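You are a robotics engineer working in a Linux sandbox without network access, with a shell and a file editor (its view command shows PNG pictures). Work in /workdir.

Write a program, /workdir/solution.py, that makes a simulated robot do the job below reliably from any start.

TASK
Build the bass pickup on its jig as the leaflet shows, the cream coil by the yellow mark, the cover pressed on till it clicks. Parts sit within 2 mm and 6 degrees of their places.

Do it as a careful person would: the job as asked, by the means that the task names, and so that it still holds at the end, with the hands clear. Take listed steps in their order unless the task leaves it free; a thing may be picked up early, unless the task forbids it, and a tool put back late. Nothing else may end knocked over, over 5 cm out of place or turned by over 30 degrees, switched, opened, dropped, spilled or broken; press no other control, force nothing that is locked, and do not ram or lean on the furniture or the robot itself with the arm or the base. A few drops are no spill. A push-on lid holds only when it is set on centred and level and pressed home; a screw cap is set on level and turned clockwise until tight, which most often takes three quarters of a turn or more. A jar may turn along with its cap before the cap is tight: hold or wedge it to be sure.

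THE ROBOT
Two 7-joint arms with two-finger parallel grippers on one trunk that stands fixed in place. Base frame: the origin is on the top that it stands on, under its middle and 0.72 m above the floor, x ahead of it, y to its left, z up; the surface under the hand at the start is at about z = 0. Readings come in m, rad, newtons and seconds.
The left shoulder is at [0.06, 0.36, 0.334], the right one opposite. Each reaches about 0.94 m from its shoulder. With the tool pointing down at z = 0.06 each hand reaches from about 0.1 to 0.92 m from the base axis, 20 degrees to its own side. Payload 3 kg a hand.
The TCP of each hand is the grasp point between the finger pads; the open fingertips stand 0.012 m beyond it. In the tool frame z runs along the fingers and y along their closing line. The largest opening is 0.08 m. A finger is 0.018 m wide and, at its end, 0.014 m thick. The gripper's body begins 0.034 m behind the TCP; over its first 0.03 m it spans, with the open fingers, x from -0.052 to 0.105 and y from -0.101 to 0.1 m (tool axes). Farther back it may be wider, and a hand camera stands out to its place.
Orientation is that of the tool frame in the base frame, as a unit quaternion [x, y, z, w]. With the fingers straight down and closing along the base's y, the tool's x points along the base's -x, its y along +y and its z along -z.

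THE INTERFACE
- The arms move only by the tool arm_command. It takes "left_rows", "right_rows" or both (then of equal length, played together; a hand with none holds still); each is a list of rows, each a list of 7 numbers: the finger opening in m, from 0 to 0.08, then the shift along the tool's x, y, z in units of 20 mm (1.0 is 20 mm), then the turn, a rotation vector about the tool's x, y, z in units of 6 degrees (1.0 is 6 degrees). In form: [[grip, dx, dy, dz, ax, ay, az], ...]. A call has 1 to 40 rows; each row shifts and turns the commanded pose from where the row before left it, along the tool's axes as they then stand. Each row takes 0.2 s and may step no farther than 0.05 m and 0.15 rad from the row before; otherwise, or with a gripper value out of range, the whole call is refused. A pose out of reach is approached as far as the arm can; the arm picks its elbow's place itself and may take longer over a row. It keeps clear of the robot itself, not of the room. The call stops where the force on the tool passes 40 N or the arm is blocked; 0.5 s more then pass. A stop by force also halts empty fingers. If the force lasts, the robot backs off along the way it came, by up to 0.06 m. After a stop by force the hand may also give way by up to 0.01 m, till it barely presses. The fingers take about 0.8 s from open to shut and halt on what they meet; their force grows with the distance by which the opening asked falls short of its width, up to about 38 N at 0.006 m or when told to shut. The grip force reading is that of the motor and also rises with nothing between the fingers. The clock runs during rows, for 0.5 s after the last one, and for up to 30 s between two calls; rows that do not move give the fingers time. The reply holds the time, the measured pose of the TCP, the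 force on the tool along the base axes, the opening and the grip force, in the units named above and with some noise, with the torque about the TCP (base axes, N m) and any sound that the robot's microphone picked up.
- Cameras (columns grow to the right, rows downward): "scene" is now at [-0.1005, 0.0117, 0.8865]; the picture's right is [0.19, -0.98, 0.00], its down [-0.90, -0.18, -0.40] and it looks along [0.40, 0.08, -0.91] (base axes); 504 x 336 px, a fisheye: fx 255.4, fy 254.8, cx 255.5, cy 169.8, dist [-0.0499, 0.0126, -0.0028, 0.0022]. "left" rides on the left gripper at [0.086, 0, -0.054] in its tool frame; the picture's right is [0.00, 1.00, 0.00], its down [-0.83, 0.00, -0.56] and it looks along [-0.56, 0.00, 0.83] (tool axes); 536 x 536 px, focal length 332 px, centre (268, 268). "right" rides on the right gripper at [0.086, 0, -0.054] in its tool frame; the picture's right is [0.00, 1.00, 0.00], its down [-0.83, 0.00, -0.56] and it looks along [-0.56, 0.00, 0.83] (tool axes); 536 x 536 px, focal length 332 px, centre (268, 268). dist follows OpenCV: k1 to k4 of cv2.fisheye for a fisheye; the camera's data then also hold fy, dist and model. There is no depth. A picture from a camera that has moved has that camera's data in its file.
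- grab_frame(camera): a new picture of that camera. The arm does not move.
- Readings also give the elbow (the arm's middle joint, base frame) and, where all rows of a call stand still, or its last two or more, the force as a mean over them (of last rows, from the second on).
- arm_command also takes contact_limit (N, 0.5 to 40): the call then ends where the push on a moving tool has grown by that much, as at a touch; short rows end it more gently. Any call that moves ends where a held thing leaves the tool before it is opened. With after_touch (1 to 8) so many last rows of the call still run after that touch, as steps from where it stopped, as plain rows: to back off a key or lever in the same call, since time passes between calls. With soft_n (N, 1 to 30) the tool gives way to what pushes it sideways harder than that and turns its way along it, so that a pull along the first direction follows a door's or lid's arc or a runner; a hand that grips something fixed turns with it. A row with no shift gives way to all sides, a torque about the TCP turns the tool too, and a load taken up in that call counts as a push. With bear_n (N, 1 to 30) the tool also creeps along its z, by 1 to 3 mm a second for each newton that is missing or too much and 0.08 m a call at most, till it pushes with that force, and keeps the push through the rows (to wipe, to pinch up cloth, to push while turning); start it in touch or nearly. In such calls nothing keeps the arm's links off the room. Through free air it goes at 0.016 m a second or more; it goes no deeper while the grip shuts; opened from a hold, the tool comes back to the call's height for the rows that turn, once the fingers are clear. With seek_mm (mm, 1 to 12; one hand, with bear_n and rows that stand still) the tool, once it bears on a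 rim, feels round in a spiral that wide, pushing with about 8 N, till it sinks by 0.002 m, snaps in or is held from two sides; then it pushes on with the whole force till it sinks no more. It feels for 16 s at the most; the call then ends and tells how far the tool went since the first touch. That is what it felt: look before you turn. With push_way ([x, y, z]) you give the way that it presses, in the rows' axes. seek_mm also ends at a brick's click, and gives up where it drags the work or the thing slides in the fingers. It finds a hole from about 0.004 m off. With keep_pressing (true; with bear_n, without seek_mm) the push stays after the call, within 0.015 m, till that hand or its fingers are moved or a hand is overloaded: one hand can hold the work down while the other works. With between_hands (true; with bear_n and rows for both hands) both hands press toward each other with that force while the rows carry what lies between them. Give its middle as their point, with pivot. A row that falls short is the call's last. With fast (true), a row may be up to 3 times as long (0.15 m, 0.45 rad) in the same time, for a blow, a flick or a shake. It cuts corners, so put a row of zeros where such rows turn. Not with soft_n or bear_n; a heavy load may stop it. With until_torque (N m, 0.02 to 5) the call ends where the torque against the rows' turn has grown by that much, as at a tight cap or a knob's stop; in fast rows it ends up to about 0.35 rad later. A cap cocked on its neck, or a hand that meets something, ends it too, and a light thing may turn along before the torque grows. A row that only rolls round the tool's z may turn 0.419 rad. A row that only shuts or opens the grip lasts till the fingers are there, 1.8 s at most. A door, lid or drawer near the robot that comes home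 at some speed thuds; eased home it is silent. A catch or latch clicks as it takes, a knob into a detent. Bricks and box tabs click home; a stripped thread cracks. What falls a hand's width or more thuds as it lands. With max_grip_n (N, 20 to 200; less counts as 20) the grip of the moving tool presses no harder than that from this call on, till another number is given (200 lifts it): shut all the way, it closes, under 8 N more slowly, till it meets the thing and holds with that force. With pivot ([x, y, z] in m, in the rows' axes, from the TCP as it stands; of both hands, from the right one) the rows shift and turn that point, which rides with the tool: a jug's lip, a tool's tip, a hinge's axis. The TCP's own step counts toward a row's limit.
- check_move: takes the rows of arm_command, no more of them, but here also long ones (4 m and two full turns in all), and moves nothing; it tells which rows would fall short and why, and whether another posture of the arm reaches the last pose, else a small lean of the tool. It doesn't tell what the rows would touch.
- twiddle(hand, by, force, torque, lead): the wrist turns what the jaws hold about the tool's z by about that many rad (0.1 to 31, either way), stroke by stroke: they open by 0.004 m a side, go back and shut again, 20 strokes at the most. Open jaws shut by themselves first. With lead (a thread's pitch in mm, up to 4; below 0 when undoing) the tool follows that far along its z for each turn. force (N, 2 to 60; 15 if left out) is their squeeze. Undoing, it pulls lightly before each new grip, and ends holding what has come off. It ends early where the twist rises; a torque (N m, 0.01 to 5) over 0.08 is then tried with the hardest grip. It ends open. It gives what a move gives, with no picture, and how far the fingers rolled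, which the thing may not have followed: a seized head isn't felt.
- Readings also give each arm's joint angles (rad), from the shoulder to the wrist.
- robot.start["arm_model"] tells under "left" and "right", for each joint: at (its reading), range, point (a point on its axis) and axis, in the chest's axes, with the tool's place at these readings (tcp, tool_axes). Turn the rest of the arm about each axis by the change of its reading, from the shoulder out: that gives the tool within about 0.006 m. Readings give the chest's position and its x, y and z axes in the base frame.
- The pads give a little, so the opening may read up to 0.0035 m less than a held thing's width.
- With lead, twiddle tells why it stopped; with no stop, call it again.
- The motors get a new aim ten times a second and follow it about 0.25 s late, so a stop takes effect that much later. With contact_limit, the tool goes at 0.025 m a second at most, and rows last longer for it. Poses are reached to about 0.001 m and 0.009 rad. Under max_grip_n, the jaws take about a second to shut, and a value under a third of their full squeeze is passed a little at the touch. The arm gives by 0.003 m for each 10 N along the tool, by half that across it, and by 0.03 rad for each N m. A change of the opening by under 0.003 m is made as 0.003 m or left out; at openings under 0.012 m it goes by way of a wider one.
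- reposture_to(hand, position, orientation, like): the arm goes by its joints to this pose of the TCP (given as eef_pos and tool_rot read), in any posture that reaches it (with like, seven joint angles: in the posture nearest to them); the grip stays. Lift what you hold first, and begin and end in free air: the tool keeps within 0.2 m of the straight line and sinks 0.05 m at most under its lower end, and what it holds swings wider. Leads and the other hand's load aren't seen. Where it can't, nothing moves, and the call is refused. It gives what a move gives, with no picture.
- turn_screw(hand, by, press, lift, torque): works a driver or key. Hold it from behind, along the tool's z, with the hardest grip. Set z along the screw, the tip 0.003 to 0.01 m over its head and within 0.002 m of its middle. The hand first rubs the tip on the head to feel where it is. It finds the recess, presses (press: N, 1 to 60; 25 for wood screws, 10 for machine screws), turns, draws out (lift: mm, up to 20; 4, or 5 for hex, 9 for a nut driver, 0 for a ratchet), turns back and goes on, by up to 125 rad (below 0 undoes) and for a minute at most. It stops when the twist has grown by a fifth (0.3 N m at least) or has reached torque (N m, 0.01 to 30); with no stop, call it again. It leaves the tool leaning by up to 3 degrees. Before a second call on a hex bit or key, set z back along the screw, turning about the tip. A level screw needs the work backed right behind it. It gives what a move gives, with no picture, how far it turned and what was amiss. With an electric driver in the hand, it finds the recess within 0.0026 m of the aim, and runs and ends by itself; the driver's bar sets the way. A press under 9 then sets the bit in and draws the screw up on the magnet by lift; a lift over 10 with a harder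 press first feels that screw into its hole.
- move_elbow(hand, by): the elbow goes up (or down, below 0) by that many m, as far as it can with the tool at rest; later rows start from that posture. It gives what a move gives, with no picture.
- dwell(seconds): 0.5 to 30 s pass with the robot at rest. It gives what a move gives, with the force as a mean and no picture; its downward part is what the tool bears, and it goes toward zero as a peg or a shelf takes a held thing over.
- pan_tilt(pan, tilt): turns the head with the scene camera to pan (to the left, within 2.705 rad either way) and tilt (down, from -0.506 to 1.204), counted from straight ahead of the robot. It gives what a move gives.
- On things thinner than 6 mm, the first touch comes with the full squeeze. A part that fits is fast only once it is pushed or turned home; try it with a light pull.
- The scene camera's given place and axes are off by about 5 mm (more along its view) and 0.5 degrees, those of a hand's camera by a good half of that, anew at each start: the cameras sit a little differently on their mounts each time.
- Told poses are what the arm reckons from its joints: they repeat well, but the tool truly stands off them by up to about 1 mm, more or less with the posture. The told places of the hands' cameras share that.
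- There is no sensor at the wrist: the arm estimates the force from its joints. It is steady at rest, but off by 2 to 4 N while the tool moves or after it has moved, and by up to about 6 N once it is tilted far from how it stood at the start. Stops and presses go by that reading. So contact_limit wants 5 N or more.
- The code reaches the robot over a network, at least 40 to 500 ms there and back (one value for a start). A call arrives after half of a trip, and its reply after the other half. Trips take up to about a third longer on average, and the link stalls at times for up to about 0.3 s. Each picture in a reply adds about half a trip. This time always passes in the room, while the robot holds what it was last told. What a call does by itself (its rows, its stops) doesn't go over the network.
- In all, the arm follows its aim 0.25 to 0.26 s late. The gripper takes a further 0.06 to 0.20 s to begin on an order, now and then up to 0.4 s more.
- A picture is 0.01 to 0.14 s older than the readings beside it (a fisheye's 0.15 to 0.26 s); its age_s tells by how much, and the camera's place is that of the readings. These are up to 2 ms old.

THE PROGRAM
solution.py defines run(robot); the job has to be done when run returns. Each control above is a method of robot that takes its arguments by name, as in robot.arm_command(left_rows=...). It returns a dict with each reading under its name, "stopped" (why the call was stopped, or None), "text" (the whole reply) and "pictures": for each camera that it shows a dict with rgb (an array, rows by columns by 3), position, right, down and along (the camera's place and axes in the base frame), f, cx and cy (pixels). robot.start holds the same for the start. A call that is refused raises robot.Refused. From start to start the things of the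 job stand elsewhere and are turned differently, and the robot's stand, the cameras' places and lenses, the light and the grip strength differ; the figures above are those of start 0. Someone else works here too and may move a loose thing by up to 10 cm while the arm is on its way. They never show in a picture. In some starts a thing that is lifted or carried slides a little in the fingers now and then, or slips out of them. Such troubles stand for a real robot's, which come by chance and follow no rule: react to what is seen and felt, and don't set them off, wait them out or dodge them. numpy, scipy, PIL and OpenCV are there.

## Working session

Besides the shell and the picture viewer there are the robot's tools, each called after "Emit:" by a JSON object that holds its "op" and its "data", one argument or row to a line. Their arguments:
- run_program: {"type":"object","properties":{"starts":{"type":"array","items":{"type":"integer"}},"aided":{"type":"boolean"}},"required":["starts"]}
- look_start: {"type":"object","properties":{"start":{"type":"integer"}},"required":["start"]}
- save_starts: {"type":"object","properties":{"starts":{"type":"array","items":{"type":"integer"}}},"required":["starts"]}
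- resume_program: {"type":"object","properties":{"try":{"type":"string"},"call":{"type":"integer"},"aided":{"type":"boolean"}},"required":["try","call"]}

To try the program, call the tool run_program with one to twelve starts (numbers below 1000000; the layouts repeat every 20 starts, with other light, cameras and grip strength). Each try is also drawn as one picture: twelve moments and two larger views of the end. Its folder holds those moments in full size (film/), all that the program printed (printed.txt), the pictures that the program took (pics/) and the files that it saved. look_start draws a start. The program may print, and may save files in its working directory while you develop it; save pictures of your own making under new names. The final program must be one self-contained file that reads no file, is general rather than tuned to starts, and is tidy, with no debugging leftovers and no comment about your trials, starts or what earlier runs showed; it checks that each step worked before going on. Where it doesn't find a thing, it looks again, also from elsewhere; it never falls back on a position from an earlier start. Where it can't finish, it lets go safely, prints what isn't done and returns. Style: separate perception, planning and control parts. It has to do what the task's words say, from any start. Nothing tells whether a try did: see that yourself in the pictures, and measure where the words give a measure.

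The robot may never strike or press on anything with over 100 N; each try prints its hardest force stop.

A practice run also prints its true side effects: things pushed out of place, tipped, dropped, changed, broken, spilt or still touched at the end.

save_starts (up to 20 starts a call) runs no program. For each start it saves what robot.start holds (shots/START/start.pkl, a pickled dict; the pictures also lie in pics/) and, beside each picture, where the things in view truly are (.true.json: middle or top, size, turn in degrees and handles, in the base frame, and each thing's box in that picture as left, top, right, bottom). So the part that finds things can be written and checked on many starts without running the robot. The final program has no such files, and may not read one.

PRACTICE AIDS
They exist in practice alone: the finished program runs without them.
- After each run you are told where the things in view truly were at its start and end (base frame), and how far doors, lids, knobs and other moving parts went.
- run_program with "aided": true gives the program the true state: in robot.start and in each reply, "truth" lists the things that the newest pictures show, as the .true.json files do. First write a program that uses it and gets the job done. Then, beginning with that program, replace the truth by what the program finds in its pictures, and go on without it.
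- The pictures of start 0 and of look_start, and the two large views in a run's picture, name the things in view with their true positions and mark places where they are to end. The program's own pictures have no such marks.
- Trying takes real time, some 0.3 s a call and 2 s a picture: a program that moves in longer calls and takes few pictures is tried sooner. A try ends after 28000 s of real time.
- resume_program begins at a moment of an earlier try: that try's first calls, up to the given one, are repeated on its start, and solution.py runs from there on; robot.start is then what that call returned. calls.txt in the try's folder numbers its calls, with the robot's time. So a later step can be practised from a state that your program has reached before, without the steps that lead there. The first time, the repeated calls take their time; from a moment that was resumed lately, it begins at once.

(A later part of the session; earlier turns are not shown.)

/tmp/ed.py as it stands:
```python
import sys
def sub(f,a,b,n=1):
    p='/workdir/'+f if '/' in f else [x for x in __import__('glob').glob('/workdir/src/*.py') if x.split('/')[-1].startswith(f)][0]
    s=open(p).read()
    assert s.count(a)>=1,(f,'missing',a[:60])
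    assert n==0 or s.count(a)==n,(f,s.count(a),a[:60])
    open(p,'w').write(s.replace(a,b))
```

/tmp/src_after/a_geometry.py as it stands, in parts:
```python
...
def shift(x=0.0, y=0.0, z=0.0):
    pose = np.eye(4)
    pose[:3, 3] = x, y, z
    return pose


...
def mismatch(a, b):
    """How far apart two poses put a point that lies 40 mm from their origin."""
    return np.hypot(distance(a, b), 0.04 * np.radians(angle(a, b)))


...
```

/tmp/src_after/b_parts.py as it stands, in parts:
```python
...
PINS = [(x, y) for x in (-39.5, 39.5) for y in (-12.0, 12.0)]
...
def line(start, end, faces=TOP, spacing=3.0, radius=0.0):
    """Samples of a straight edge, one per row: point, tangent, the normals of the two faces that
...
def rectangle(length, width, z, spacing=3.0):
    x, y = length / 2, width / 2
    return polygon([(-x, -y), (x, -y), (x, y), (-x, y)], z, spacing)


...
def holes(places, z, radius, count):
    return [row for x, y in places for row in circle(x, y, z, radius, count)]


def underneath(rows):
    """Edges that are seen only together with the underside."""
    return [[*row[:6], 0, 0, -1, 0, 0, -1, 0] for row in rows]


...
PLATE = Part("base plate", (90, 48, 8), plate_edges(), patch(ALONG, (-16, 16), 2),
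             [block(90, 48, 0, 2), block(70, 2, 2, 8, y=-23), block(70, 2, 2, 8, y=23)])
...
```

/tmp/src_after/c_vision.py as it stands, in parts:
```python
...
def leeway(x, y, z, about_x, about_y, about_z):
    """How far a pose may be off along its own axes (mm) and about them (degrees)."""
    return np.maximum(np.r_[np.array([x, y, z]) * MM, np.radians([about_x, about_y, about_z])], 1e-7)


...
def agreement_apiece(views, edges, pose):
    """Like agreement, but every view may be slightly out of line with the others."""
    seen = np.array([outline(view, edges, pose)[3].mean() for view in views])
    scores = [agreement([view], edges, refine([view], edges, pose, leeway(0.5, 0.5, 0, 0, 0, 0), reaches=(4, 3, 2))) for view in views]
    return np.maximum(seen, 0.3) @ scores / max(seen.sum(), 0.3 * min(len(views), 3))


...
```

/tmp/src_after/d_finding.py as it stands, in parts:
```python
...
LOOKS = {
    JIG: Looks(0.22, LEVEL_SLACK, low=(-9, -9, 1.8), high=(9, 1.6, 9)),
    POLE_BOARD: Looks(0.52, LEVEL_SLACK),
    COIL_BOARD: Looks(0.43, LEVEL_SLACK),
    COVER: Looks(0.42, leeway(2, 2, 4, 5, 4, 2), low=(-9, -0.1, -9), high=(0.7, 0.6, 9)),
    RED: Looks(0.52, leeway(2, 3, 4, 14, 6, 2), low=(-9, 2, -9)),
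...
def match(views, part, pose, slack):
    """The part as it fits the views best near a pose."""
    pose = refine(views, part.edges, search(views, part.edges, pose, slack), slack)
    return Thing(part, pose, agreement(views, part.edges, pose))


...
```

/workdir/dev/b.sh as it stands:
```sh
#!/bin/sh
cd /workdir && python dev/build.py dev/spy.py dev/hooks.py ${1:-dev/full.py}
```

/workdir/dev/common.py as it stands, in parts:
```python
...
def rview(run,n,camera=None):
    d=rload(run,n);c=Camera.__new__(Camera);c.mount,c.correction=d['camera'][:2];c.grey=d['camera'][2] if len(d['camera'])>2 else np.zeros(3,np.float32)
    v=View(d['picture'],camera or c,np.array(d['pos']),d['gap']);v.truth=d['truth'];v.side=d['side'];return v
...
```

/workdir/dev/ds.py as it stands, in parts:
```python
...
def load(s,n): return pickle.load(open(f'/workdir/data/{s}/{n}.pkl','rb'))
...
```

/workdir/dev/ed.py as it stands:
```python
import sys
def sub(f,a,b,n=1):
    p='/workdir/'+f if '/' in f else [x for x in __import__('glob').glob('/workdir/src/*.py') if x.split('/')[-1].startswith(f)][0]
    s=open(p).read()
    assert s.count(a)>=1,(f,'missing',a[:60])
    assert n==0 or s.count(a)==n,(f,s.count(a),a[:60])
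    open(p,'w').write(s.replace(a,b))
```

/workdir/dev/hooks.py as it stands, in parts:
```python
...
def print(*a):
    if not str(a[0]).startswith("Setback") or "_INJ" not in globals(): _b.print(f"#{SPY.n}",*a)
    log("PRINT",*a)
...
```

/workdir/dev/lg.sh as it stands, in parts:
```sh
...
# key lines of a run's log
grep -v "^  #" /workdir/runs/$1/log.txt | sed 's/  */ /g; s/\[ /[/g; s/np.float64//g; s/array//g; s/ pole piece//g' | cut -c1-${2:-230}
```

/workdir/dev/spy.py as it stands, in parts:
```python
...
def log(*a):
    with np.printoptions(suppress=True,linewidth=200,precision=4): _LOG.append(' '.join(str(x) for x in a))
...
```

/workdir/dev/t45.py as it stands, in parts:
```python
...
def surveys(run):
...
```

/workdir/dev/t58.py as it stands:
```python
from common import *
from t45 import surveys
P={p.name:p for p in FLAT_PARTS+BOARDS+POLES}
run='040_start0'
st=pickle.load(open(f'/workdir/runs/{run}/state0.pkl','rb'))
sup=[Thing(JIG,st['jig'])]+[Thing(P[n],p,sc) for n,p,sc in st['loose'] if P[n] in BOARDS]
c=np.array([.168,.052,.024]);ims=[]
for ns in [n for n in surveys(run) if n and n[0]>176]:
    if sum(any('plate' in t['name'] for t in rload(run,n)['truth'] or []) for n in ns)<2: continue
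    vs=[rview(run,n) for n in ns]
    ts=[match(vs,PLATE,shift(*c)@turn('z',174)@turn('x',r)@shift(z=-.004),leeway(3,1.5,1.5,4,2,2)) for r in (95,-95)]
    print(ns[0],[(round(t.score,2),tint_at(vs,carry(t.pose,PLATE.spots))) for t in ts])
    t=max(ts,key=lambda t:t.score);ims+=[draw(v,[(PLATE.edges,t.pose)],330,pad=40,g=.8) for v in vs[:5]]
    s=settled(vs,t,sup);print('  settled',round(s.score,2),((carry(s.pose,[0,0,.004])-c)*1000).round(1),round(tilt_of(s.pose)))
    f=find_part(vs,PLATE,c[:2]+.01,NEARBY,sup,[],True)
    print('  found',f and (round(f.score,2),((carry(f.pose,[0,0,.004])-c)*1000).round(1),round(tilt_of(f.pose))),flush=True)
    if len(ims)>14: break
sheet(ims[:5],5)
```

View /tmp/m.png

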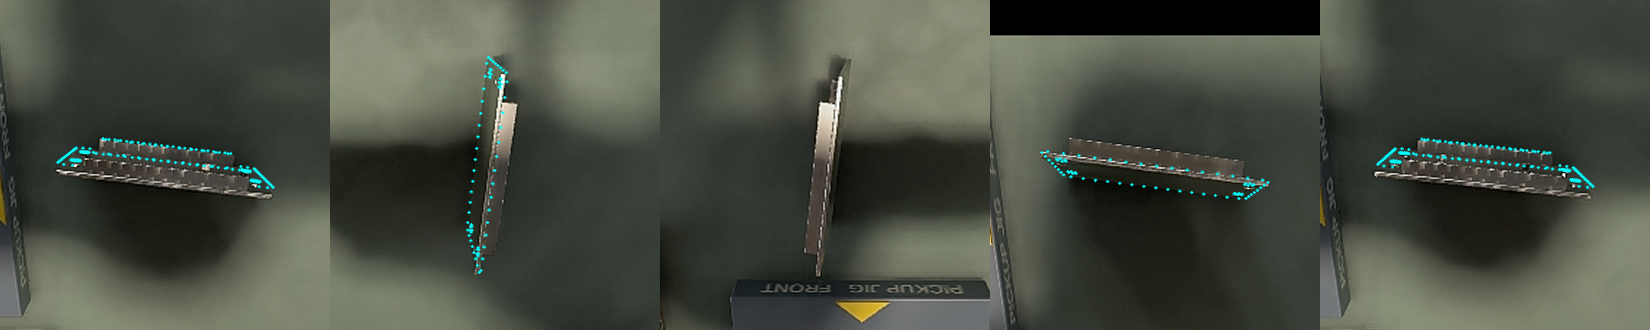

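```bash
cd /workdir/dev && cat > t59.py <<'E'
from common import *
from t45 import surveys
import re
G={}
exec(open('/tmp/src_after/a_geometry.py').read()+open('/tmp/src_after/b_parts.py').read(),G)
old=G['PLATE'];rows=[];seat=[]
for path in sorted(glob.glob('/workdir/runs/03[023]_*')):
    run=path.split('/')[-1]
    try: st=pickle.load(open(f'{path}/state0.pkl','rb'));J=pickle.load(open(f'{path}/state1.pkl','rb'))['jig']
    except: continue
    p=[p for n,p,s in st['loose'] if 'plate' in n][0]
    vs=[rview(run,n) for n in surveys(run)[1]]
    a,b=(match(vs,P,p,LOOKS[PLATE].slack) for P in (old,PLATE))
    pics=[]
    for l in open(path+'/log.txt'):
        m=re.match(r'  #(\d+) PIC',l)
        if m: pics.append(int(m.group(1)))
        if l.startswith('SEAT base'): res=pics[-2:]
    ws=[rview(run,n) for n in res]
    c,d=(match(ws,P,J@shift(z=.02),leeway(1,1,1.5,2,2,1.5)) for P in (old,PLATE))
    rows.append([agreement_apiece(vs,old.edges,a.pose),agreement_apiece(vs,PLATE.edges,b.pose),mismatch(a.pose,b.pose)*1000,c.score,d.score,mismatch(c.pose,d.pose)*1000])
rows=np.array(rows);print(len(rows),len(old.edges),len(PLATE.edges));print(np.percentile(rows,[0,10,50,90,100],axis=0))
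E
cat > e_.py <<'E'
from ed import sub
sub('b','''    rows = holes(PINS, 2, 1.95, 10) + underneath(rectangle(90.4, 48, 0, 6) + holes(PINS, 0, 1.95, 6))
    for side in (-1, 1):
        rows += line((side * 45.2, -23, 2), (side * 45.2, 23, 2))
        rows += line((-34, side * 23.7, 8), (34, side * 23.7, 8)) + line((-34, side * 21.9, 8), (34, side * 21.9, 8), spacing=6)
''','''    rows = holes(PINS, 2, 1.95, 10) + underneath(holes(PINS, 0, 1.95, 6))
    for side in (-1, 1):
        rows += line((side * 45.2, -23, 2), (side * 45.2, 23, 2))
        rows += underneath(line((side * 45.2, -24, 0), (side * 45.2, 24, 0), spacing=6))
        rows += line((-45, side * 24, 0), (45, side * 24, 0), [(0, 0, -1), (0, side, 0)], 6)
        rows += line((-34, side * 23.7, 8), (34, side * 23.7, 8), [(0, 0, 1), (0, side, 0)])
        rows += line((-34, side * 21.9, 8), (34, side * 21.9, 8), spacing=6)
        rows += [row for x in (-35, 35) for row in line((x, side * 24, 2.5), (x, side * 24, 8), [(0, side, 0)] * 2, 1.5)]
''')
E
python e_.py; (python t58.py | sed 's/np.float64//g; s/, dtype=float32//g') & python t59.py; wait
```

```text
35 216 232
[[0.54 0.53 0.   0.46 0.44 0.02]
 [0.6  0.59 0.02 0.47 0.45 0.03]
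 [0.65 0.64 0.05 0.5  0.48 0.07]
 [0.67 0.67 0.11 0.55 0.52 0.21]
 [0.72 0.71 0.25 0.56 0.54 0.81]]
180 [((0.34), array([0.11, 0.47, 0.58])), ((0.43), array([0.22, 0.37, 0.56]))]
  settled 0.38 [ 1.1 -2.5  0. ] 90
  found ((0.34), array([-9.9, -1.2,  0. ]), 90)
205 [((0.32), array([0.2 , 0.46, 0.58])), ((0.43), array([0.17, 0.37, 0.58]))]
  settled 0.35 [ 0.8 -2.6 -0. ] 90
  found ((0.33), array([-0.8, -2.4, -0. ]), 90)
222 [((0.31), array([0.25, 0.27, 0.48])), ((0.46), array([0.45, 0.31, 0.53]))]
  settled 0.38 [ 1.1 -2.2 -0. ] 90
  found ((0.39), array([ 1.1, -2.2, -0. ]), 90)
246 [((0.3), array([0.1 , 0.42, 0.55])), ((0.39), array([0.11, 0.37, 0.54]))]
  settled 0.39 [ 0.3 -0.  -0.5] 96
  found ((0.34), array([10. , -1.3, -0.7]), 85)
```

```bash
cd /workdir && cat > dev/e_.py <<'E'
from ed import sub
sub('h','seen.score > 0.45 and','seen.score > 0.42 and')
E
(cd dev; python e_.py); python dev/build.py; cat dev/build.py; python -m pyflakes solution.py 2>&1 | head; awk 'length>130{c++} length>120{d++} END{print c,d}' solution.py; awk 'length>130{print FILENAME":"FNR": "length}' src/*.py | tr '\n' ' '; python - <<'E'
import ast,re,collections
s=open('/workdir/solution.py').read();t=ast.parse(s)
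names=collections.Counter(re.findall(r'[A-Za-z_]\w*',s))
d=set()
for n in ast.walk(t):
    if isinstance(n,(ast.FunctionDef,ast.ClassDef)): d.add(n.name)
    if isinstance(n,ast.Name) and isinstance(n.ctx,ast.Store): d.add(n.id)
    if isinstance(n,ast.Attribute) and isinstance(n.ctx,ast.Store): d.add(n.attr)
    if isinstance(n,ast.FunctionDef):
        used={m.id for m in ast.walk(n) if isinstance(m,ast.Name) and isinstance(m.ctx,ast.Load)}
        for a in n.args.args:
            if a.arg not in used and a.arg!='self': print('unused arg',n.name,a.arg)
        for m in ast.walk(n):
            if isinstance(m,ast.Name) and isinstance(m.ctx,ast.Store) and m.id not in used and m.id!='_': print('unused local',n.name,m.id)
print([x for x in d if names[x]<2])
E
sed -n 1,60p src/c_vision.py; sh dev/b.sh
```

```text
import sys,glob
s=''.join(open(f).read() for f in sorted(glob.glob('/workdir/src/*.py')))
for f in sys.argv[1:]: s+='\n'+open(f).read()
open('/workdir/solution.py','w').write(s.rstrip()+'\n')
compile(s,'solution.py','exec')
python3.13: No module named pyflakes
19 62
src/c_vision.py:193: 135 src/d_finding.py:119: 138 src/d_finding.py:134: 137 src/d_finding.py:246: 133 src/d_finding.py:267: 133 src/d_finding.py:326: 132 src/d_finding.py:348: 131 src/d_finding.py:365: 137 src/f_planning.py:67: 134 src/f_planning.py:70: 143 src/f_planning.py:94: 131 src/f_planning.py:115: 137 src/f_planning.py:136: 135 src/f_planning.py:244: 134 src/f_planning.py:278: 134 src/f_planning.py:310: 131 src/f_planning.py:331: 149 src/f_planning.py:355: 139 src/h_task.py:431: 132 []
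# ======================================================================== perception: matching edges

def sample(image, pixels):
    """The image's values at fractional pixel positions (zero outside of it)."""
    flat = np.asarray(pixels, np.float32).reshape(-1, 2)
    padded = np.concatenate([flat, np.zeros((-len(flat) % 256, 2), np.float32)]).reshape(-1, 256, 2)
    values = cv2.remap(image, padded, None, cv2.INTER_LINEAR).reshape(len(padded) * 256, -1)
    return values[:len(flat)].reshape(*np.shape(pixels)[:-1], -1)


def blur(image, sigma):
    return cv2.GaussianBlur(image, (0, 0), sigma)


def gradients(image):
    return [cv2.Scharr(image, cv2.CV_32F, dx, 1 - dx, scale=1 / 32) for dx in (1, 0)]


def edge_field(gx, gy, floor):
    """Edge directions as doubled angles: of length one on a clear edge, near zero in noise."""
    xx, yy, xy = (gx * gx).sum(-1), (gy * gy).sum(-1), (gx * gy).sum(-1)
    strength = xx + yy
    total = 0.5 * strength + 0.5 * cv2.dilate(strength, np.ones((3, 3), np.uint8)) + floor
    return np.dstack([(xx - yy) / total, 2 * xy / total])


def tint(rgb):
    """Brightness, redness and yellowness on a logarithmic scale."""
    red, green, blue = cv2.split(np.log(rgb + 10))
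    return np.dstack([(red + green + blue) / 3, 3 * (red - green), red + green - 2 * blue])


def camera_pose(picture):
    pose = shift(*picture["position"])
    pose[:3, :3] = Rotation.from_matrix(np.column_stack([picture["right"], picture["down"], picture["along"]])).as_matrix()
    return pose


class Camera:
    """Where a hand camera is told to sit on its tool, the correction found for that, and how it shows grey."""

    def __init__(self, picture, tool):
        self.mount = inverse(tool) @ camera_pose(picture)
        self.correction = np.eye(4)
        self.grey = np.zeros(3, np.float32)
        self.calibrated = False


class View:
    """A hand camera's picture, prepared for matching edges."""

    def __init__(self, picture, camera, tool_position, gap):
        self.camera = camera
        self.tool = camera_pose(picture) @ inverse(camera.mount)
        self.tool[:3, 3] = tool_position
        self.focal, self.centre = picture["f"], np.array([picture["cx"], picture["cy"]]) - 0.5
        self.rgb = np.asarray(picture["rgb"], np.float32)
        tone = np.sqrt(blur(self.rgb, 0.7) + 6.0)
        red, green, blue = cv2.split(tone)
        self.tone = np.dstack([tone.mean(-1), blur(red - green, 0.8), blur((red + green) / 2 - blue, 0.8)])
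```

Emit:
{"op": "run_program", "data": {
  "starts": [80,81,82,83,84,85,86,87,88,89,90,91]
}}

```text
start 80: the program ran to its end; ended at 767 s after 522 calls; force stops 0; side effects: none; picture: runs/041_start80/film.png
truly, at the start (base frame, m): pickup base plate middle [0.268, 0.339, 0.02], turned -87.0 degrees; ferrite bar middle [0.273, 0.224, 0.019], turned -87.0 degrees; cream coil middle [0.364, 0.311, 0.015], turned -9.0 degrees; red coil middle [0.394, 0.197, 0.015], turned -106.0 degrees; pickup cover middle [0.306, -0.258, 0.019], turned 121.0 degrees; boom microphone middle [0.48, -0.12, 0.287], turned 90.0 degrees; pedal leaflet middle [0.604, 0.03, 0.133], turned -90.0 degrees; pickup leaflet middle [0.604, 0.455, 0.133], turned -90.0 degrees; pole board middle [0.27, -0.165, 0.008], turned -90.0 degrees; coil board middle [0.31, 0.286, 0.008], turned -87.0 degrees; pickup jig middle [0.29, 0.07, 0.027], turned -90.0 degrees
truly, at the end (base frame, m): cream coil middle [0.278, 0.07, 0.035], turned -90.0 degrees; silver pole piece middle [0.278, 0.08, 0.033], turned 34.0 degrees; silver pole piece middle [0.278, 0.099, 0.033], turned -81.0 degrees; silver pole piece middle [0.278, 0.061, 0.033], turned 44.0 degrees; silver pole piece middle [0.278, 0.042, 0.033], turned -85.0 degrees; red coil middle [0.302, 0.07, 0.035], turned -90.0 degrees; gold pole piece middle [0.302, 0.041, 0.033], turned -174.0 degrees; gold pole piece middle [0.302, 0.099, 0.033], turned -53.0 degrees; gold pole piece middle [0.302, 0.061, 0.033], turned -91.0 degrees; gold pole piece middle [0.302, 0.079, 0.033], turned 122.0 degrees; pickup cover middle [0.29, 0.07, 0.032], turned 90.0 degrees; pickup jig middle [0.29, 0.07, 0.027], turned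 -90.0 degrees; coil board middle [0.31, 0.286, 0.008], turned -87.0 degrees; pole board middle [0.27, -0.165, 0.008], turned -90.0 degrees; boom microphone middle [0.48, -0.12, 0.287], turned 90.0 degrees; pedal leaflet middle [0.604, 0.03, 0.133], turned -90.0 degrees
#522 The pickup is built.

start 81: the program ran to its end; ended at 898 s after 577 calls; force stops 0; side effects: none; picture: runs/041_start81/film.png
truly, at the start (base frame, m): pickup base plate middle [0.265, 0.275, 0.02], turned -90.0 degrees; ferrite bar middle [0.265, 0.16, 0.019], turned -90.0 degrees; cream coil middle [0.398, 0.288, 0.013], turned 123.0 degrees; silver pole piece middle [0.342, -0.29, 0.011], turned 2.0 degrees; red coil middle [0.328, 0.243, 0.015], turned 97.0 degrees; pickup cover middle [0.27, -0.347, 0.019], turned 0.0 degrees; boom microphone middle [0.48, -0.22, 0.287], turned 90.0 degrees; pedal leaflet middle [0.604, -0.07, 0.133], turned -90.0 degrees; pickup jig middle [0.29, -0.03, 0.027], turned -90.0 degrees; coil board middle [0.305, 0.22, 0.008], turned -90.0 degrees; pickup leaflet middle [0.604, 0.355, 0.133], turned -90.0 degrees; pole board middle [0.27, -0.265, 0.008], turned -90.0 degrees
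truly, at the end (base frame, m): cream coil middle [0.278, -0.031, 0.035], turned 90.0 degrees; silver pole piece middle [0.278, -0.059, 0.033], turned 63.0 degrees; silver pole piece middle [0.278, -0.021, 0.033], turned 30.0 degrees; silver pole piece middle [0.278, -0.002, 0.033], turned -89.0 degrees; silver pole piece middle [0.278, -0.04, 0.033], turned 102.0 degrees; red coil middle [0.302, -0.03, 0.035], turned 90.0 degrees; gold pole piece middle [0.302, -0.04, 0.033], turned -168.0 degrees; gold pole piece middle [0.302, -0.059, 0.033], turned -9.0 degrees; gold pole piece middle [0.302, -0.021, 0.033], turned 110.0 degrees; gold pole piece middle [0.302, -0.002, 0.033], turned -65.0 degrees; pickup cover middle [0.29, -0.031, 0.032], turned 90.0 degrees; pickup jig middle [0.289, -0.03, 0.027], turned -90.0 degrees; pole board middle [0.27, -0.265, 0.008], turned -90.0 degrees; boom microphone middle [0.48, -0.22, 0.287], turned 90.0 degrees; coil board middle [0.305, 0.22, 0.008], turned -90.0 degrees; pedal leaflet middle [0.604, -0.07, 0.133], turned -90.0 degrees
#577 The pickup is built.

start 82: the program ran to its end; ended at 739 s after 526 calls; force stops 0; side effects: none; picture: runs/041_start82/film.png
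truly, at the start (base frame, m): pickup base plate middle [0.275, 0.376, 0.02], turned -91.0 degrees; ferrite bar middle [0.273, 0.261, 0.019], turned -91.0 degrees; cream coil middle [0.371, 0.303, 0.015], turned -10.0 degrees; silver pole piece middle [0.337, -0.176, 0.019], turned -148.0 degrees; red coil middle [0.373, 0.201, 0.015], turned -29.0 degrees; pickup cover middle [0.287, -0.254, 0.019], turned -175.0 degrees; boom microphone middle [0.48, -0.12, 0.287], turned 90.0 degrees; pedal leaflet middle [0.604, 0.03, 0.133], turned -90.0 degrees; pickup jig middle [0.29, 0.07, 0.027], turned -90.0 degrees; coil board middle [0.314, 0.32, 0.008], turned -91.0 degrees; pickup leaflet middle [0.604, 0.455, 0.133], turned -90.0 degrees; pole board middle [0.276, -0.159, 0.008], turned -90.0 degrees
truly, at the end (base frame, m): cream coil middle [0.278, 0.069, 0.035], turned -90.0 degrees; silver pole piece middle [0.278, 0.098, 0.033], turned -153.0 degrees; silver pole piece middle [0.279, 0.06, 0.033], turned -148.0 degrees; silver pole piece middle [0.279, 0.079, 0.033], turned 149.0 degrees; silver pole piece middle [0.278, 0.04, 0.033], turned -45.0 degrees; red coil middle [0.302, 0.07, 0.035], turned -90.0 degrees; gold pole piece middle [0.303, 0.041, 0.033], turned 45.0 degrees; gold pole piece middle [0.302, 0.079, 0.033], turned -117.0 degrees; gold pole piece middle [0.302, 0.06, 0.033], turned 27.0 degrees; gold pole piece middle [0.302, 0.098, 0.033], turned -91.0 degrees; pickup cover middle [0.29, 0.07, 0.032], turned -90.0 degrees; pickup jig middle [0.29, 0.07, 0.027], turned -90.0 degrees; pole board middle [0.276, -0.159, 0.008], turned -90.0 degrees; boom microphone middle [0.48, -0.12, 0.287], turned 90.0 degrees; coil board middle [0.314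, 0.32, 0.008], turned -91.0 degrees; pedal leaflet middle [0.604, 0.03, 0.133], turned -90.0 degrees
#526 The pickup is built.

start 83: the program ran to its end; ended at 688 s after 488 calls; force stops 0; side effects: none; picture: runs/041_start83/film.png
truly, at the start (base frame, m): pickup base plate middle [0.265, 0.275, 0.02], turned -90.0 degrees; ferrite bar middle [0.265, 0.16, 0.019], turned -90.0 degrees; cream coil middle [0.397, 0.218, 0.013], turned -22.0 degrees; silver pole piece middle [0.328, -0.282, 0.019], turned -92.0 degrees; silver pole piece middle [0.224, -0.293, 0.019], turned -33.0 degrees; silver pole piece middle [0.254, -0.272, 0.019], turned -89.0 degrees; red coil middle [0.377, 0.118, 0.015], turned -9.0 degrees; gold pole piece middle [0.336, -0.222, 0.019], turned 26.0 degrees; gold pole piece middle [0.298, -0.236, 0.019], turned -89.0 degrees; gold pole piece middle [0.299, -0.27, 0.019], turned -89.0 degrees; pickup cover middle [0.278, -0.345, 0.019], turned 1.0 degrees; boom microphone middle [0.48, -0.22, 0.287], turned 90.0 degrees; pedal leaflet middle [0.604, -0.07, 0.133], turned -90.0 degrees; pole board middle [0.276, -0.263, 0.008], turned -89.0 degrees; pickup jig middle [0.29, -0.03, 0.027], turned -90.0 degrees
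truly, at the end (base frame, m): cream coil middle [0.278, -0.03, 0.035], turned -90.0 degrees; silver pole piece middle [0.278, -0.021, 0.033], turned 43.0 degrees; silver pole piece middle [0.278, -0.04, 0.033], turned -117.0 degrees; silver pole piece middle [0.278, -0.059, 0.033], turned -4.0 degrees; silver pole piece middle [0.278, -0.002, 0.033], turned -88.0 degrees; red coil middle [0.302, -0.03, 0.035], turned -90.0 degrees; gold pole piece middle [0.301, -0.001, 0.033], turned -160.0 degrees; gold pole piece middle [0.303, -0.058, 0.033], turned 26.0 degrees; gold pole piece middle [0.302, -0.02, 0.033], turned -89.0 degrees; gold pole piece middle [0.302, -0.039, 0.033], turned -88.0 degrees; pickup cover middle [0.29, -0.03, 0.032], turned 90.0 degrees; pickup jig middle [0.29, -0.03, 0.027], turned -90.0 degrees; pole board middle [0.276, -0.263, 0.008], turned -89.0 degrees; boom microphone middle [0.48, -0.22, 0.287], turned 90.0 degrees; coil board middle [0.305, 0.22, 0.008], turned -90.0 degrees; pedal leaflet middle [0.604, -0.07, 0.133], turned -90.0 degrees
#488 The pickup is built.

start 84: the program ran to its end; ended at 763 s after 494 calls; force stops 0; side effects: none; picture: runs/041_start84/film.png
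truly, at the start (base frame, m): pickup base plate middle [0.265, 0.375, 0.02], turned -90.0 degrees; ferrite bar middle [0.265, 0.26, 0.019], turned -90.0 degrees; cream coil middle [0.394, 0.326, 0.014], turned -17.0 degrees; silver pole piece middle [0.275, -0.037, 0.011], turned -4.0 degrees; silver pole piece middle [0.331, -0.072, 0.019], turned 115.0 degrees; red coil middle [0.371, 0.177, 0.007], turned 4.0 degrees; gold pole piece middle [0.342, -0.212, 0.011], turned -105.0 degrees; gold pole piece middle [0.327, -0.122, 0.019], turned -135.0 degrees; gold pole piece middle [0.293, -0.173, 0.019], turned -90.0 degrees; pickup cover middle [0.257, -0.248, 0.019], turned -23.0 degrees; boom microphone middle [0.48, -0.12, 0.287], turned 90.0 degrees; pole board middle [0.27, -0.165, 0.008], turned -90.0 degrees; pedal leaflet middle [0.604, 0.03, 0.133], turned -90.0 degrees; pickup jig middle [0.29, 0.07, 0.027], turned -90.0 degrees; coil board middle [0.305, 0.32, 0.008], turned -90.0 degrees; pickup leaflet middle [0.596, 0.46, 0.133], turned -90.0 degrees
truly, at the end (base frame, m): cream coil middle [0.278, 0.071, 0.035], turned -89.0 degrees; silver pole piece middle [0.278, 0.099, 0.033], turned -10.0 degrees; silver pole piece middle [0.278, 0.08, 0.033], turned 117.0 degrees; silver pole piece middle [0.278, 0.042, 0.033], turned -127.0 degrees; silver pole piece middle [0.278, 0.061, 0.033], turned -63.0 degrees; red coil middle [0.302, 0.07, 0.035], turned 90.0 degrees; gold pole piece middle [0.302, 0.06, 0.033], turned -105.0 degrees; gold pole piece middle [0.302, 0.099, 0.033], turned -135.0 degrees; gold pole piece middle [0.302, 0.079, 0.033], turned 138.0 degrees; gold pole piece middle [0.302, 0.042, 0.033], turned -91.0 degrees; pickup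 cover middle [0.29, 0.07, 0.032], turned -90.0 degrees; pickup jig middle [0.29, 0.07, 0.027], turned -90.0 degrees; pole board middle [0.27, -0.165, 0.008], turned -90.0 degrees; boom microphone middle [0.48, -0.12, 0.287], turned 90.0 degrees; coil board middle [0.305, 0.32, 0.008], turned -90.0 degrees; pedal leaflet middle [0.604, 0.03, 0.133], turned -90.0 degrees
#494 The pickup is built.

start 85: the program ran to its end; ended at 749 s after 542 calls; force stops 0; side effects: none; picture: runs/041_start85/film.png
truly, at the start (base frame, m): pickup base plate middle [0.265, 0.375, 0.02], turned -90.0 degrees; ferrite bar middle [0.265, 0.26, 0.019], turned -90.0 degrees; cream coil middle [0.375, 0.32, 0.015], turned 154.0 degrees; silver pole piece middle [0.353, -0.067, 0.011], turned 12.0 degrees; red coil middle [0.379, 0.205, 0.015], turned 114.0 degrees; gold pole piece middle [0.354, -0.101, 0.011], turned 7.0 degrees; pickup cover middle [0.209, -0.274, 0.017], turned -157.0 degrees; boom microphone middle [0.48, -0.12, 0.287], turned 90.0 degrees; pedal leaflet middle [0.604, 0.03, 0.133], turned -90.0 degrees; pickup jig middle [0.29, 0.07, 0.027], turned -90.0 degrees; pole board middle [0.27, -0.165, 0.008], turned -90.0 degrees; coil board middle [0.305, 0.32, 0.008], turned -90.0 degrees; pickup leaflet middle [0.604, 0.455, 0.133], turned -90.0 degrees
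truly, at the end (base frame, m): cream coil middle [0.278, 0.07, 0.035], turned 90.0 degrees; silver pole piece middle [0.278, 0.098, 0.033], turned 9.0 degrees; silver pole piece middle [0.278, 0.041, 0.033], turned 81.0 degrees; silver pole piece middle [0.278, 0.079, 0.033], turned 27.0 degrees; silver pole piece middle [0.279, 0.06, 0.033], turned -117.0 degrees; red coil middle [0.302, 0.07, 0.035], turned 90.0 degrees; gold pole piece middle [0.302, 0.042, 0.033], turned 81.0 degrees; gold pole piece middle [0.302, 0.06, 0.033], turned 7.0 degrees; gold pole piece middle [0.303, 0.079, 0.033], turned -89.0 degrees; gold pole piece middle [0.303, 0.098, 0.033], turned -153.0 degrees; pickup cover middle [0.29, 0.07, 0.032], turned -90.0 degrees; pickup jig middle [0.29, 0.07, 0.027], turned -90.0 degrees; pole board middle [0.27, -0.165, 0.008], turned -90.0 degrees; boom microphone middle [0.48, -0.12, 0.287], turned 90.0 degrees; coil board middle [0.305, 0.32, 0.008], turned -90.0 degrees; pedal leaflet middle [0.604, 0.03, 0.133], turned -90.0 degrees
#542 The pickup is built.

start 86: the program ran to its end; ended at 735 s after 535 calls; force stops 1, the hardest at 40 N; side effects: none; picture: runs/041_start86/film.png
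truly, at the start (base frame, m): pickup base plate middle [0.265, 0.34, 0.02], turned -85.0 degrees; ferrite bar middle [0.274, 0.225, 0.019], turned -85.0 degrees; cream coil middle [0.404, 0.321, 0.01], turned -85.0 degrees; red coil middle [0.37, 0.236, 0.015], turned -172.0 degrees; pickup cover middle [0.291, -0.258, 0.019], turned -94.0 degrees; boom microphone middle [0.48, -0.12, 0.287], turned 90.0 degrees; pedal leaflet middle [0.604, 0.03, 0.133], turned -90.0 degrees; pickup jig middle [0.29, 0.07, 0.027], turned -90.0 degrees; coil board middle [0.309, 0.288, 0.008], turned -85.0 degrees; pole board middle [0.27, -0.165, 0.008], turned -90.0 degrees; pickup leaflet middle [0.596, 0.457, 0.133], turned -91.0 degrees
truly, at the end (base frame, m): cream coil middle [0.278, 0.07, 0.035], turned -90.0 degrees; silver pole piece middle [0.278, 0.061, 0.033], turned 131.0 degrees; silver pole piece middle [0.278, 0.08, 0.033], turned -45.0 degrees; silver pole piece middle [0.278, 0.042, 0.033], turned -45.0 degrees; silver pole piece middle [0.278, 0.099, 0.033], turned -89.0 degrees; red coil middle [0.302, 0.071, 0.035], turned -90.0 degrees; gold pole piece middle [0.302, 0.099, 0.033], turned 116.0 degrees; gold pole piece middle [0.302, 0.042, 0.033], turned -83.0 degrees; gold pole piece middle [0.302, 0.08, 0.033], turned -174.0 degrees; gold pole piece middle [0.302, 0.061, 0.033], turned 142.0 degrees; pickup cover middle [0.29, 0.07, 0.032], turned -90.0 degrees; pickup jig middle [0.29, 0.07, 0.027], turned -90.0 degrees; coil board middle [0.309, 0.288, 0.008], turned -85.0 degrees; pole board middle [0.27, -0.165, 0.008], turned -90.0 degrees; boom microphone middle [0.48, -0.12, 0.287], turned 90.0 degrees; pedal leaflet middle [0.604, 0.03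, 0.133], turned -90.0 degrees
#535 The pickup is built.

start 87: the program ran to its end; ended at 766 s after 535 calls; force stops 0; side effects: none; picture: runs/041_start87/film.png
truly, at the start (base frame, m): pickup base plate middle [0.265, 0.375, 0.02], turned -90.0 degrees; ferrite bar middle [0.265, 0.26, 0.019], turned -90.0 degrees; cream coil middle [0.35, 0.378, 0.015], turned -90.0 degrees; red coil middle [0.376, 0.18, 0.007], turned -171.0 degrees; pickup cover middle [0.244, -0.254, 0.019], turned -141.0 degrees; boom microphone middle [0.48, -0.12, 0.287], turned 90.0 degrees; pickup leaflet middle [0.604, 0.455, 0.133], turned -90.0 degrees; pedal leaflet middle [0.604, 0.03, 0.133], turned -90.0 degrees; coil board middle [0.305, 0.32, 0.008], turned -90.0 degrees
truly, at the end (base frame, m): cream coil middle [0.278, 0.069, 0.035], turned -90.0 degrees; silver pole piece middle [0.278, 0.04, 0.033], turned -29.0 degrees; silver pole piece middle [0.278, 0.079, 0.033], turned 171.0 degrees; silver pole piece middle [0.278, 0.06, 0.033], turned 28.0 degrees; silver pole piece middle [0.278, 0.098, 0.033], turned -90.0 degrees; red coil middle [0.302, 0.07, 0.035], turned -90.0 degrees; gold pole piece middle [0.302, 0.041, 0.033], turned -146.0 degrees; gold pole piece middle [0.302, 0.079, 0.033], turned 174.0 degrees; gold pole piece middle [0.302, 0.06, 0.033], turned 44.0 degrees; gold pole piece middle [0.302, 0.098, 0.033], turned -65.0 degrees; pickup cover middle [0.29, 0.07, 0.032], turned -90.0 degrees; pickup jig middle [0.29, 0.07, 0.027], turned -90.0 degrees; pole board middle [0.27, -0.165, 0.008], turned -90.0 degrees; boom microphone middle [0.48, -0.12, 0.287], turned 90.0 degrees; coil board middle [0.305,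 0.32, 0.008], turned -90.0 degrees; pedal leaflet middle [0.604, 0.03, 0.133], turned -90.0 degrees
#535 The pickup is built.

start 88: the program ran to its end; ended at 930 s after 655 calls; force stops 0; side effects: none; picture: runs/041_start88/film.png
truly, at the start (base frame, m): pickup base plate middle [0.266, 0.377, 0.02], turned -90.0 degrees; ferrite bar middle [0.266, 0.262, 0.019], turned -90.0 degrees; cream coil middle [0.395, 0.367, 0.014], turned 37.0 degrees; red coil middle [0.373, 0.196, 0.014], turned -123.0 degrees; pickup cover middle [0.27, -0.247, 0.019], turned 0.0 degrees; boom microphone middle [0.48, -0.12, 0.287], turned 90.0 degrees; pedal leaflet middle [0.604, 0.03, 0.133], turned -90.0 degrees; pickup jig middle [0.29, 0.07, 0.027], turned -90.0 degrees; coil board middle [0.306, 0.322, 0.008], turned -90.0 degrees; pickup leaflet middle [0.604, 0.455, 0.133], turned -90.0 degrees; pole board middle [0.27, -0.165, 0.008], turned -90.0 degrees
truly, at the end (base frame, m): cream coil middle [0.278, 0.07, 0.035], turned 90.0 degrees; silver pole piece middle [0.278, 0.06, 0.033], turned 150.0 degrees; silver pole piece middle [0.278, 0.098, 0.033], turned -125.0 degrees; silver pole piece middle [0.278, 0.079, 0.033], turned -63.0 degrees; silver pole piece middle [0.278, 0.041, 0.033], turned -135.0 degrees; red coil middle [0.302, 0.07, 0.035], turned -90.0 degrees; gold pole piece middle [0.302, 0.06, 0.033], turned -33.0 degrees; gold pole piece middle [0.302, 0.042, 0.033], turned 30.0 degrees; gold pole piece middle [0.303, 0.098, 0.033], turned 125.0 degrees; gold pole piece middle [0.302, 0.079, 0.033], turned 120.0 degrees; pickup cover middle [0.29, 0.07, 0.032], turned -90.0 degrees; pickup jig middle [0.29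, 0.07, 0.027], turned -90.0 degrees; pole board middle [0.27, -0.165, 0.008], turned -90.0 degrees; boom microphone middle [0.48, -0.12, 0.287], turned 90.0 degrees; coil board middle [0.306, 0.322, 0.008], turned -90.0 degrees; pedal leaflet middle [0.604, 0.03, 0.133], turned -90.0 degrees
#193 Setback: the ferrite bar is not on its seat.
#286 Setback: the ferrite bar has something in the fingers' way.
#655 The pickup is built.

start 89: the program ran to its end; ended at 808 s after 509 calls; force stops 0; side effects: none; picture: runs/041_start89/film.png
truly, at the start (base frame, m): pickup base plate middle [0.265, 0.352, 0.02], turned -84.0 degrees; ferrite bar middle [0.278, 0.238, 0.019], turned -84.0 degrees; cream coil middle [0.384, 0.357, 0.015], turned -39.0 degrees; red coil middle [0.396, 0.235, 0.015], turned 110.0 degrees; pickup cover middle [0.212, -0.263, 0.018], turned 52.0 degrees; pedal leaflet middle [0.604, 0.03, 0.133], turned -90.0 degrees; boom microphone middle [0.48, -0.12, 0.287], turned 90.0 degrees; pickup leaflet middle [0.604, 0.455, 0.133], turned -90.0 degrees; pickup jig middle [0.29, 0.07, 0.027], turned -90.0 degrees; coil board middle [0.311, 0.302, 0.008], turned -84.0 degrees
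truly, at the end (base frame, m): cream coil middle [0.278, 0.07, 0.035], turned -90.0 degrees; silver pole piece middle [0.278, 0.08, 0.033], turned 7.0 degrees; silver pole piece middle [0.278, 0.041, 0.033], turned 135.0 degrees; silver pole piece middle [0.278, 0.061, 0.033], turned -62.0 degrees; silver pole piece middle [0.278, 0.099, 0.033], turned 81.0 degrees; red coil middle [0.302, 0.07, 0.035], turned 90.0 degrees; gold pole piece middle [0.302, 0.08, 0.033], turned -8.0 degrees; gold pole piece middle [0.302, 0.099, 0.033], turned -169.0 degrees; gold pole piece middle [0.303, 0.061, 0.033], turned 143.0 degrees; gold pole piece middle [0.302, 0.042, 0.033], turned -89.0 degrees; pickup cover middle [0.29, 0.07, 0.032], turned 90.0 degrees; pickup jig middle [0.29, 0.07, 0.027], turned -90.0 degrees; pole board middle [0.264, -0.158, 0.008], turned -90.0 degrees; coil board middle [0.311, 0.302, 0.008], turned -84.0 degrees; boom microphone middle [0.48, -0.12, 0.287], turned 90.0 degrees; pedal leaflet middle [0.604, 0.03, 0.133], turned -90.0 degrees
#509 The pickup is built.

start 90: the program ran to its end; ended at 752 s after 498 calls; force stops 0; side effects: none; picture: runs/041_start90/film.png
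truly, at the start (base frame, m): pickup base plate middle [0.26, 0.306, 0.02], turned -82.0 degrees; ferrite bar middle [0.277, 0.192, 0.019], turned -82.0 degrees; cream coil middle [0.398, 0.305, 0.013], turned -23.0 degrees; red coil middle [0.327, 0.161, 0.015], turned 86.0 degrees; pickup cover middle [0.27, -0.297, 0.019], turned 0.0 degrees; boom microphone middle [0.48, -0.17, 0.287], turned 90.0 degrees; pedal leaflet middle [0.604, -0.02, 0.133], turned -90.0 degrees; pickup jig middle [0.29, 0.02, 0.027], turned -90.0 degrees; coil board middle [0.308, 0.258, 0.008], turned -82.0 degrees; pole board middle [0.27, -0.215, 0.008], turned -90.0 degrees; pickup leaflet middle [0.598, 0.409, 0.133], turned -91.0 degrees
truly, at the end (base frame, m): cream coil middle [0.278, 0.02, 0.035], turned -90.0 degrees; silver pole piece middle [0.279, 0.048, 0.033], turned -9.0 degrees; silver pole piece middle [0.279, 0.01, 0.033], turned 81.0 degrees; silver pole piece middle [0.279, 0.03, 0.033], turned -91.0 degrees; silver pole piece middle [0.278, -0.009, 0.033], turned -99.0 degrees; red coil middle [0.302, 0.02, 0.035], turned 90.0 degrees; gold pole piece middle [0.303, 0.03, 0.033], turned 33.0 degrees; gold pole piece middle [0.303, 0.011, 0.033], turned -178.0 degrees; gold pole piece middle [0.303, 0.048, 0.033], turned -173.0 degrees; gold pole piece middle [0.303, -0.008, 0.033], turned -89.0 degrees; pickup cover middle [0.29, 0.02, 0.032], turned 90.0 degrees; pickup jig middle [0.29, 0.02, 0.027], turned -90.0 degrees; pole board middle [0.27, -0.215, 0.008], turned -90.0 degrees; coil board middle [0.308, 0.258, 0.008], turned -82.0 degrees; boom microphone middle [0.48, -0.17, 0.287], turned 90.0 degrees; pedal leaflet middle [0.604, -0.02, 0.133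], turned -90.0 degrees
#498 The pickup is built.

start 91: the program ran to its end; ended at 902 s after 494 calls; force stops 0; side effects: none; picture: runs/041_start91/film.png
truly, at the start (base frame, m): pickup base plate middle [0.226, 0.292, 0.02], turned -83.0 degrees; ferrite bar middle [0.239, 0.178, 0.019], turned -83.0 degrees; cream coil middle [0.31, 0.305, 0.015], turned -83.0 degrees; silver pole piece middle [0.312, -0.235, 0.011], turned 12.0 degrees; red coil middle [0.346, 0.16, 0.015], turned -69.0 degrees; pickup cover middle [0.253, -0.314, 0.019], turned 41.0 degrees; boom microphone middle [0.43, -0.17, 0.287], turned 90.0 degrees; pedal leaflet middle [0.554, -0.02, 0.133], turned -90.0 degrees; pickup jig middle [0.24, 0.02, 0.027], turned -90.0 degrees; pole board middle [0.22, -0.215, 0.008], turned -90.0 degrees; coil board middle [0.272, 0.242, 0.008], turned -83.0 degrees
truly, at the end (base frame, m): cream coil middle [0.227, 0.02, 0.035], turned -90.0 degrees; silver pole piece middle [0.227, 0.048, 0.033], turned 10.0 degrees; silver pole piece middle [0.227, 0.029, 0.033], turned 20.0 degrees; silver pole piece middle [0.228, 0.01, 0.033], turned -135.0 degrees; silver pole piece middle [0.228, -0.009, 0.033], turned 136.0 degrees; red coil middle [0.252, 0.02, 0.035], turned -90.0 degrees; gold pole piece middle [0.252, -0.008, 0.033], turned 156.0 degrees; gold pole piece middle [0.252, 0.011, 0.033], turned -13.0 degrees; gold pole piece middle [0.252, 0.049, 0.033], turned -91.0 degrees; gold pole piece middle [0.252, 0.03, 0.033], turned 166.0 degrees; pickup cover middle [0.24, 0.02, 0.032], turned 91.0 degrees; pickup jig middle [0.24, 0.02, 0.027], turned -90.0 degrees; coil board middle [0.272, 0.242, 0.008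], turned -83.0 degrees; pole board middle [0.22, -0.215, 0.008], turned -90.0 degrees; boom microphone middle [0.43, -0.17, 0.287], turned 90.0 degrees; pedal leaflet middle [0.554, -0.02, 0.133], turned -90.0 degrees
#494 The pickup is built.
```

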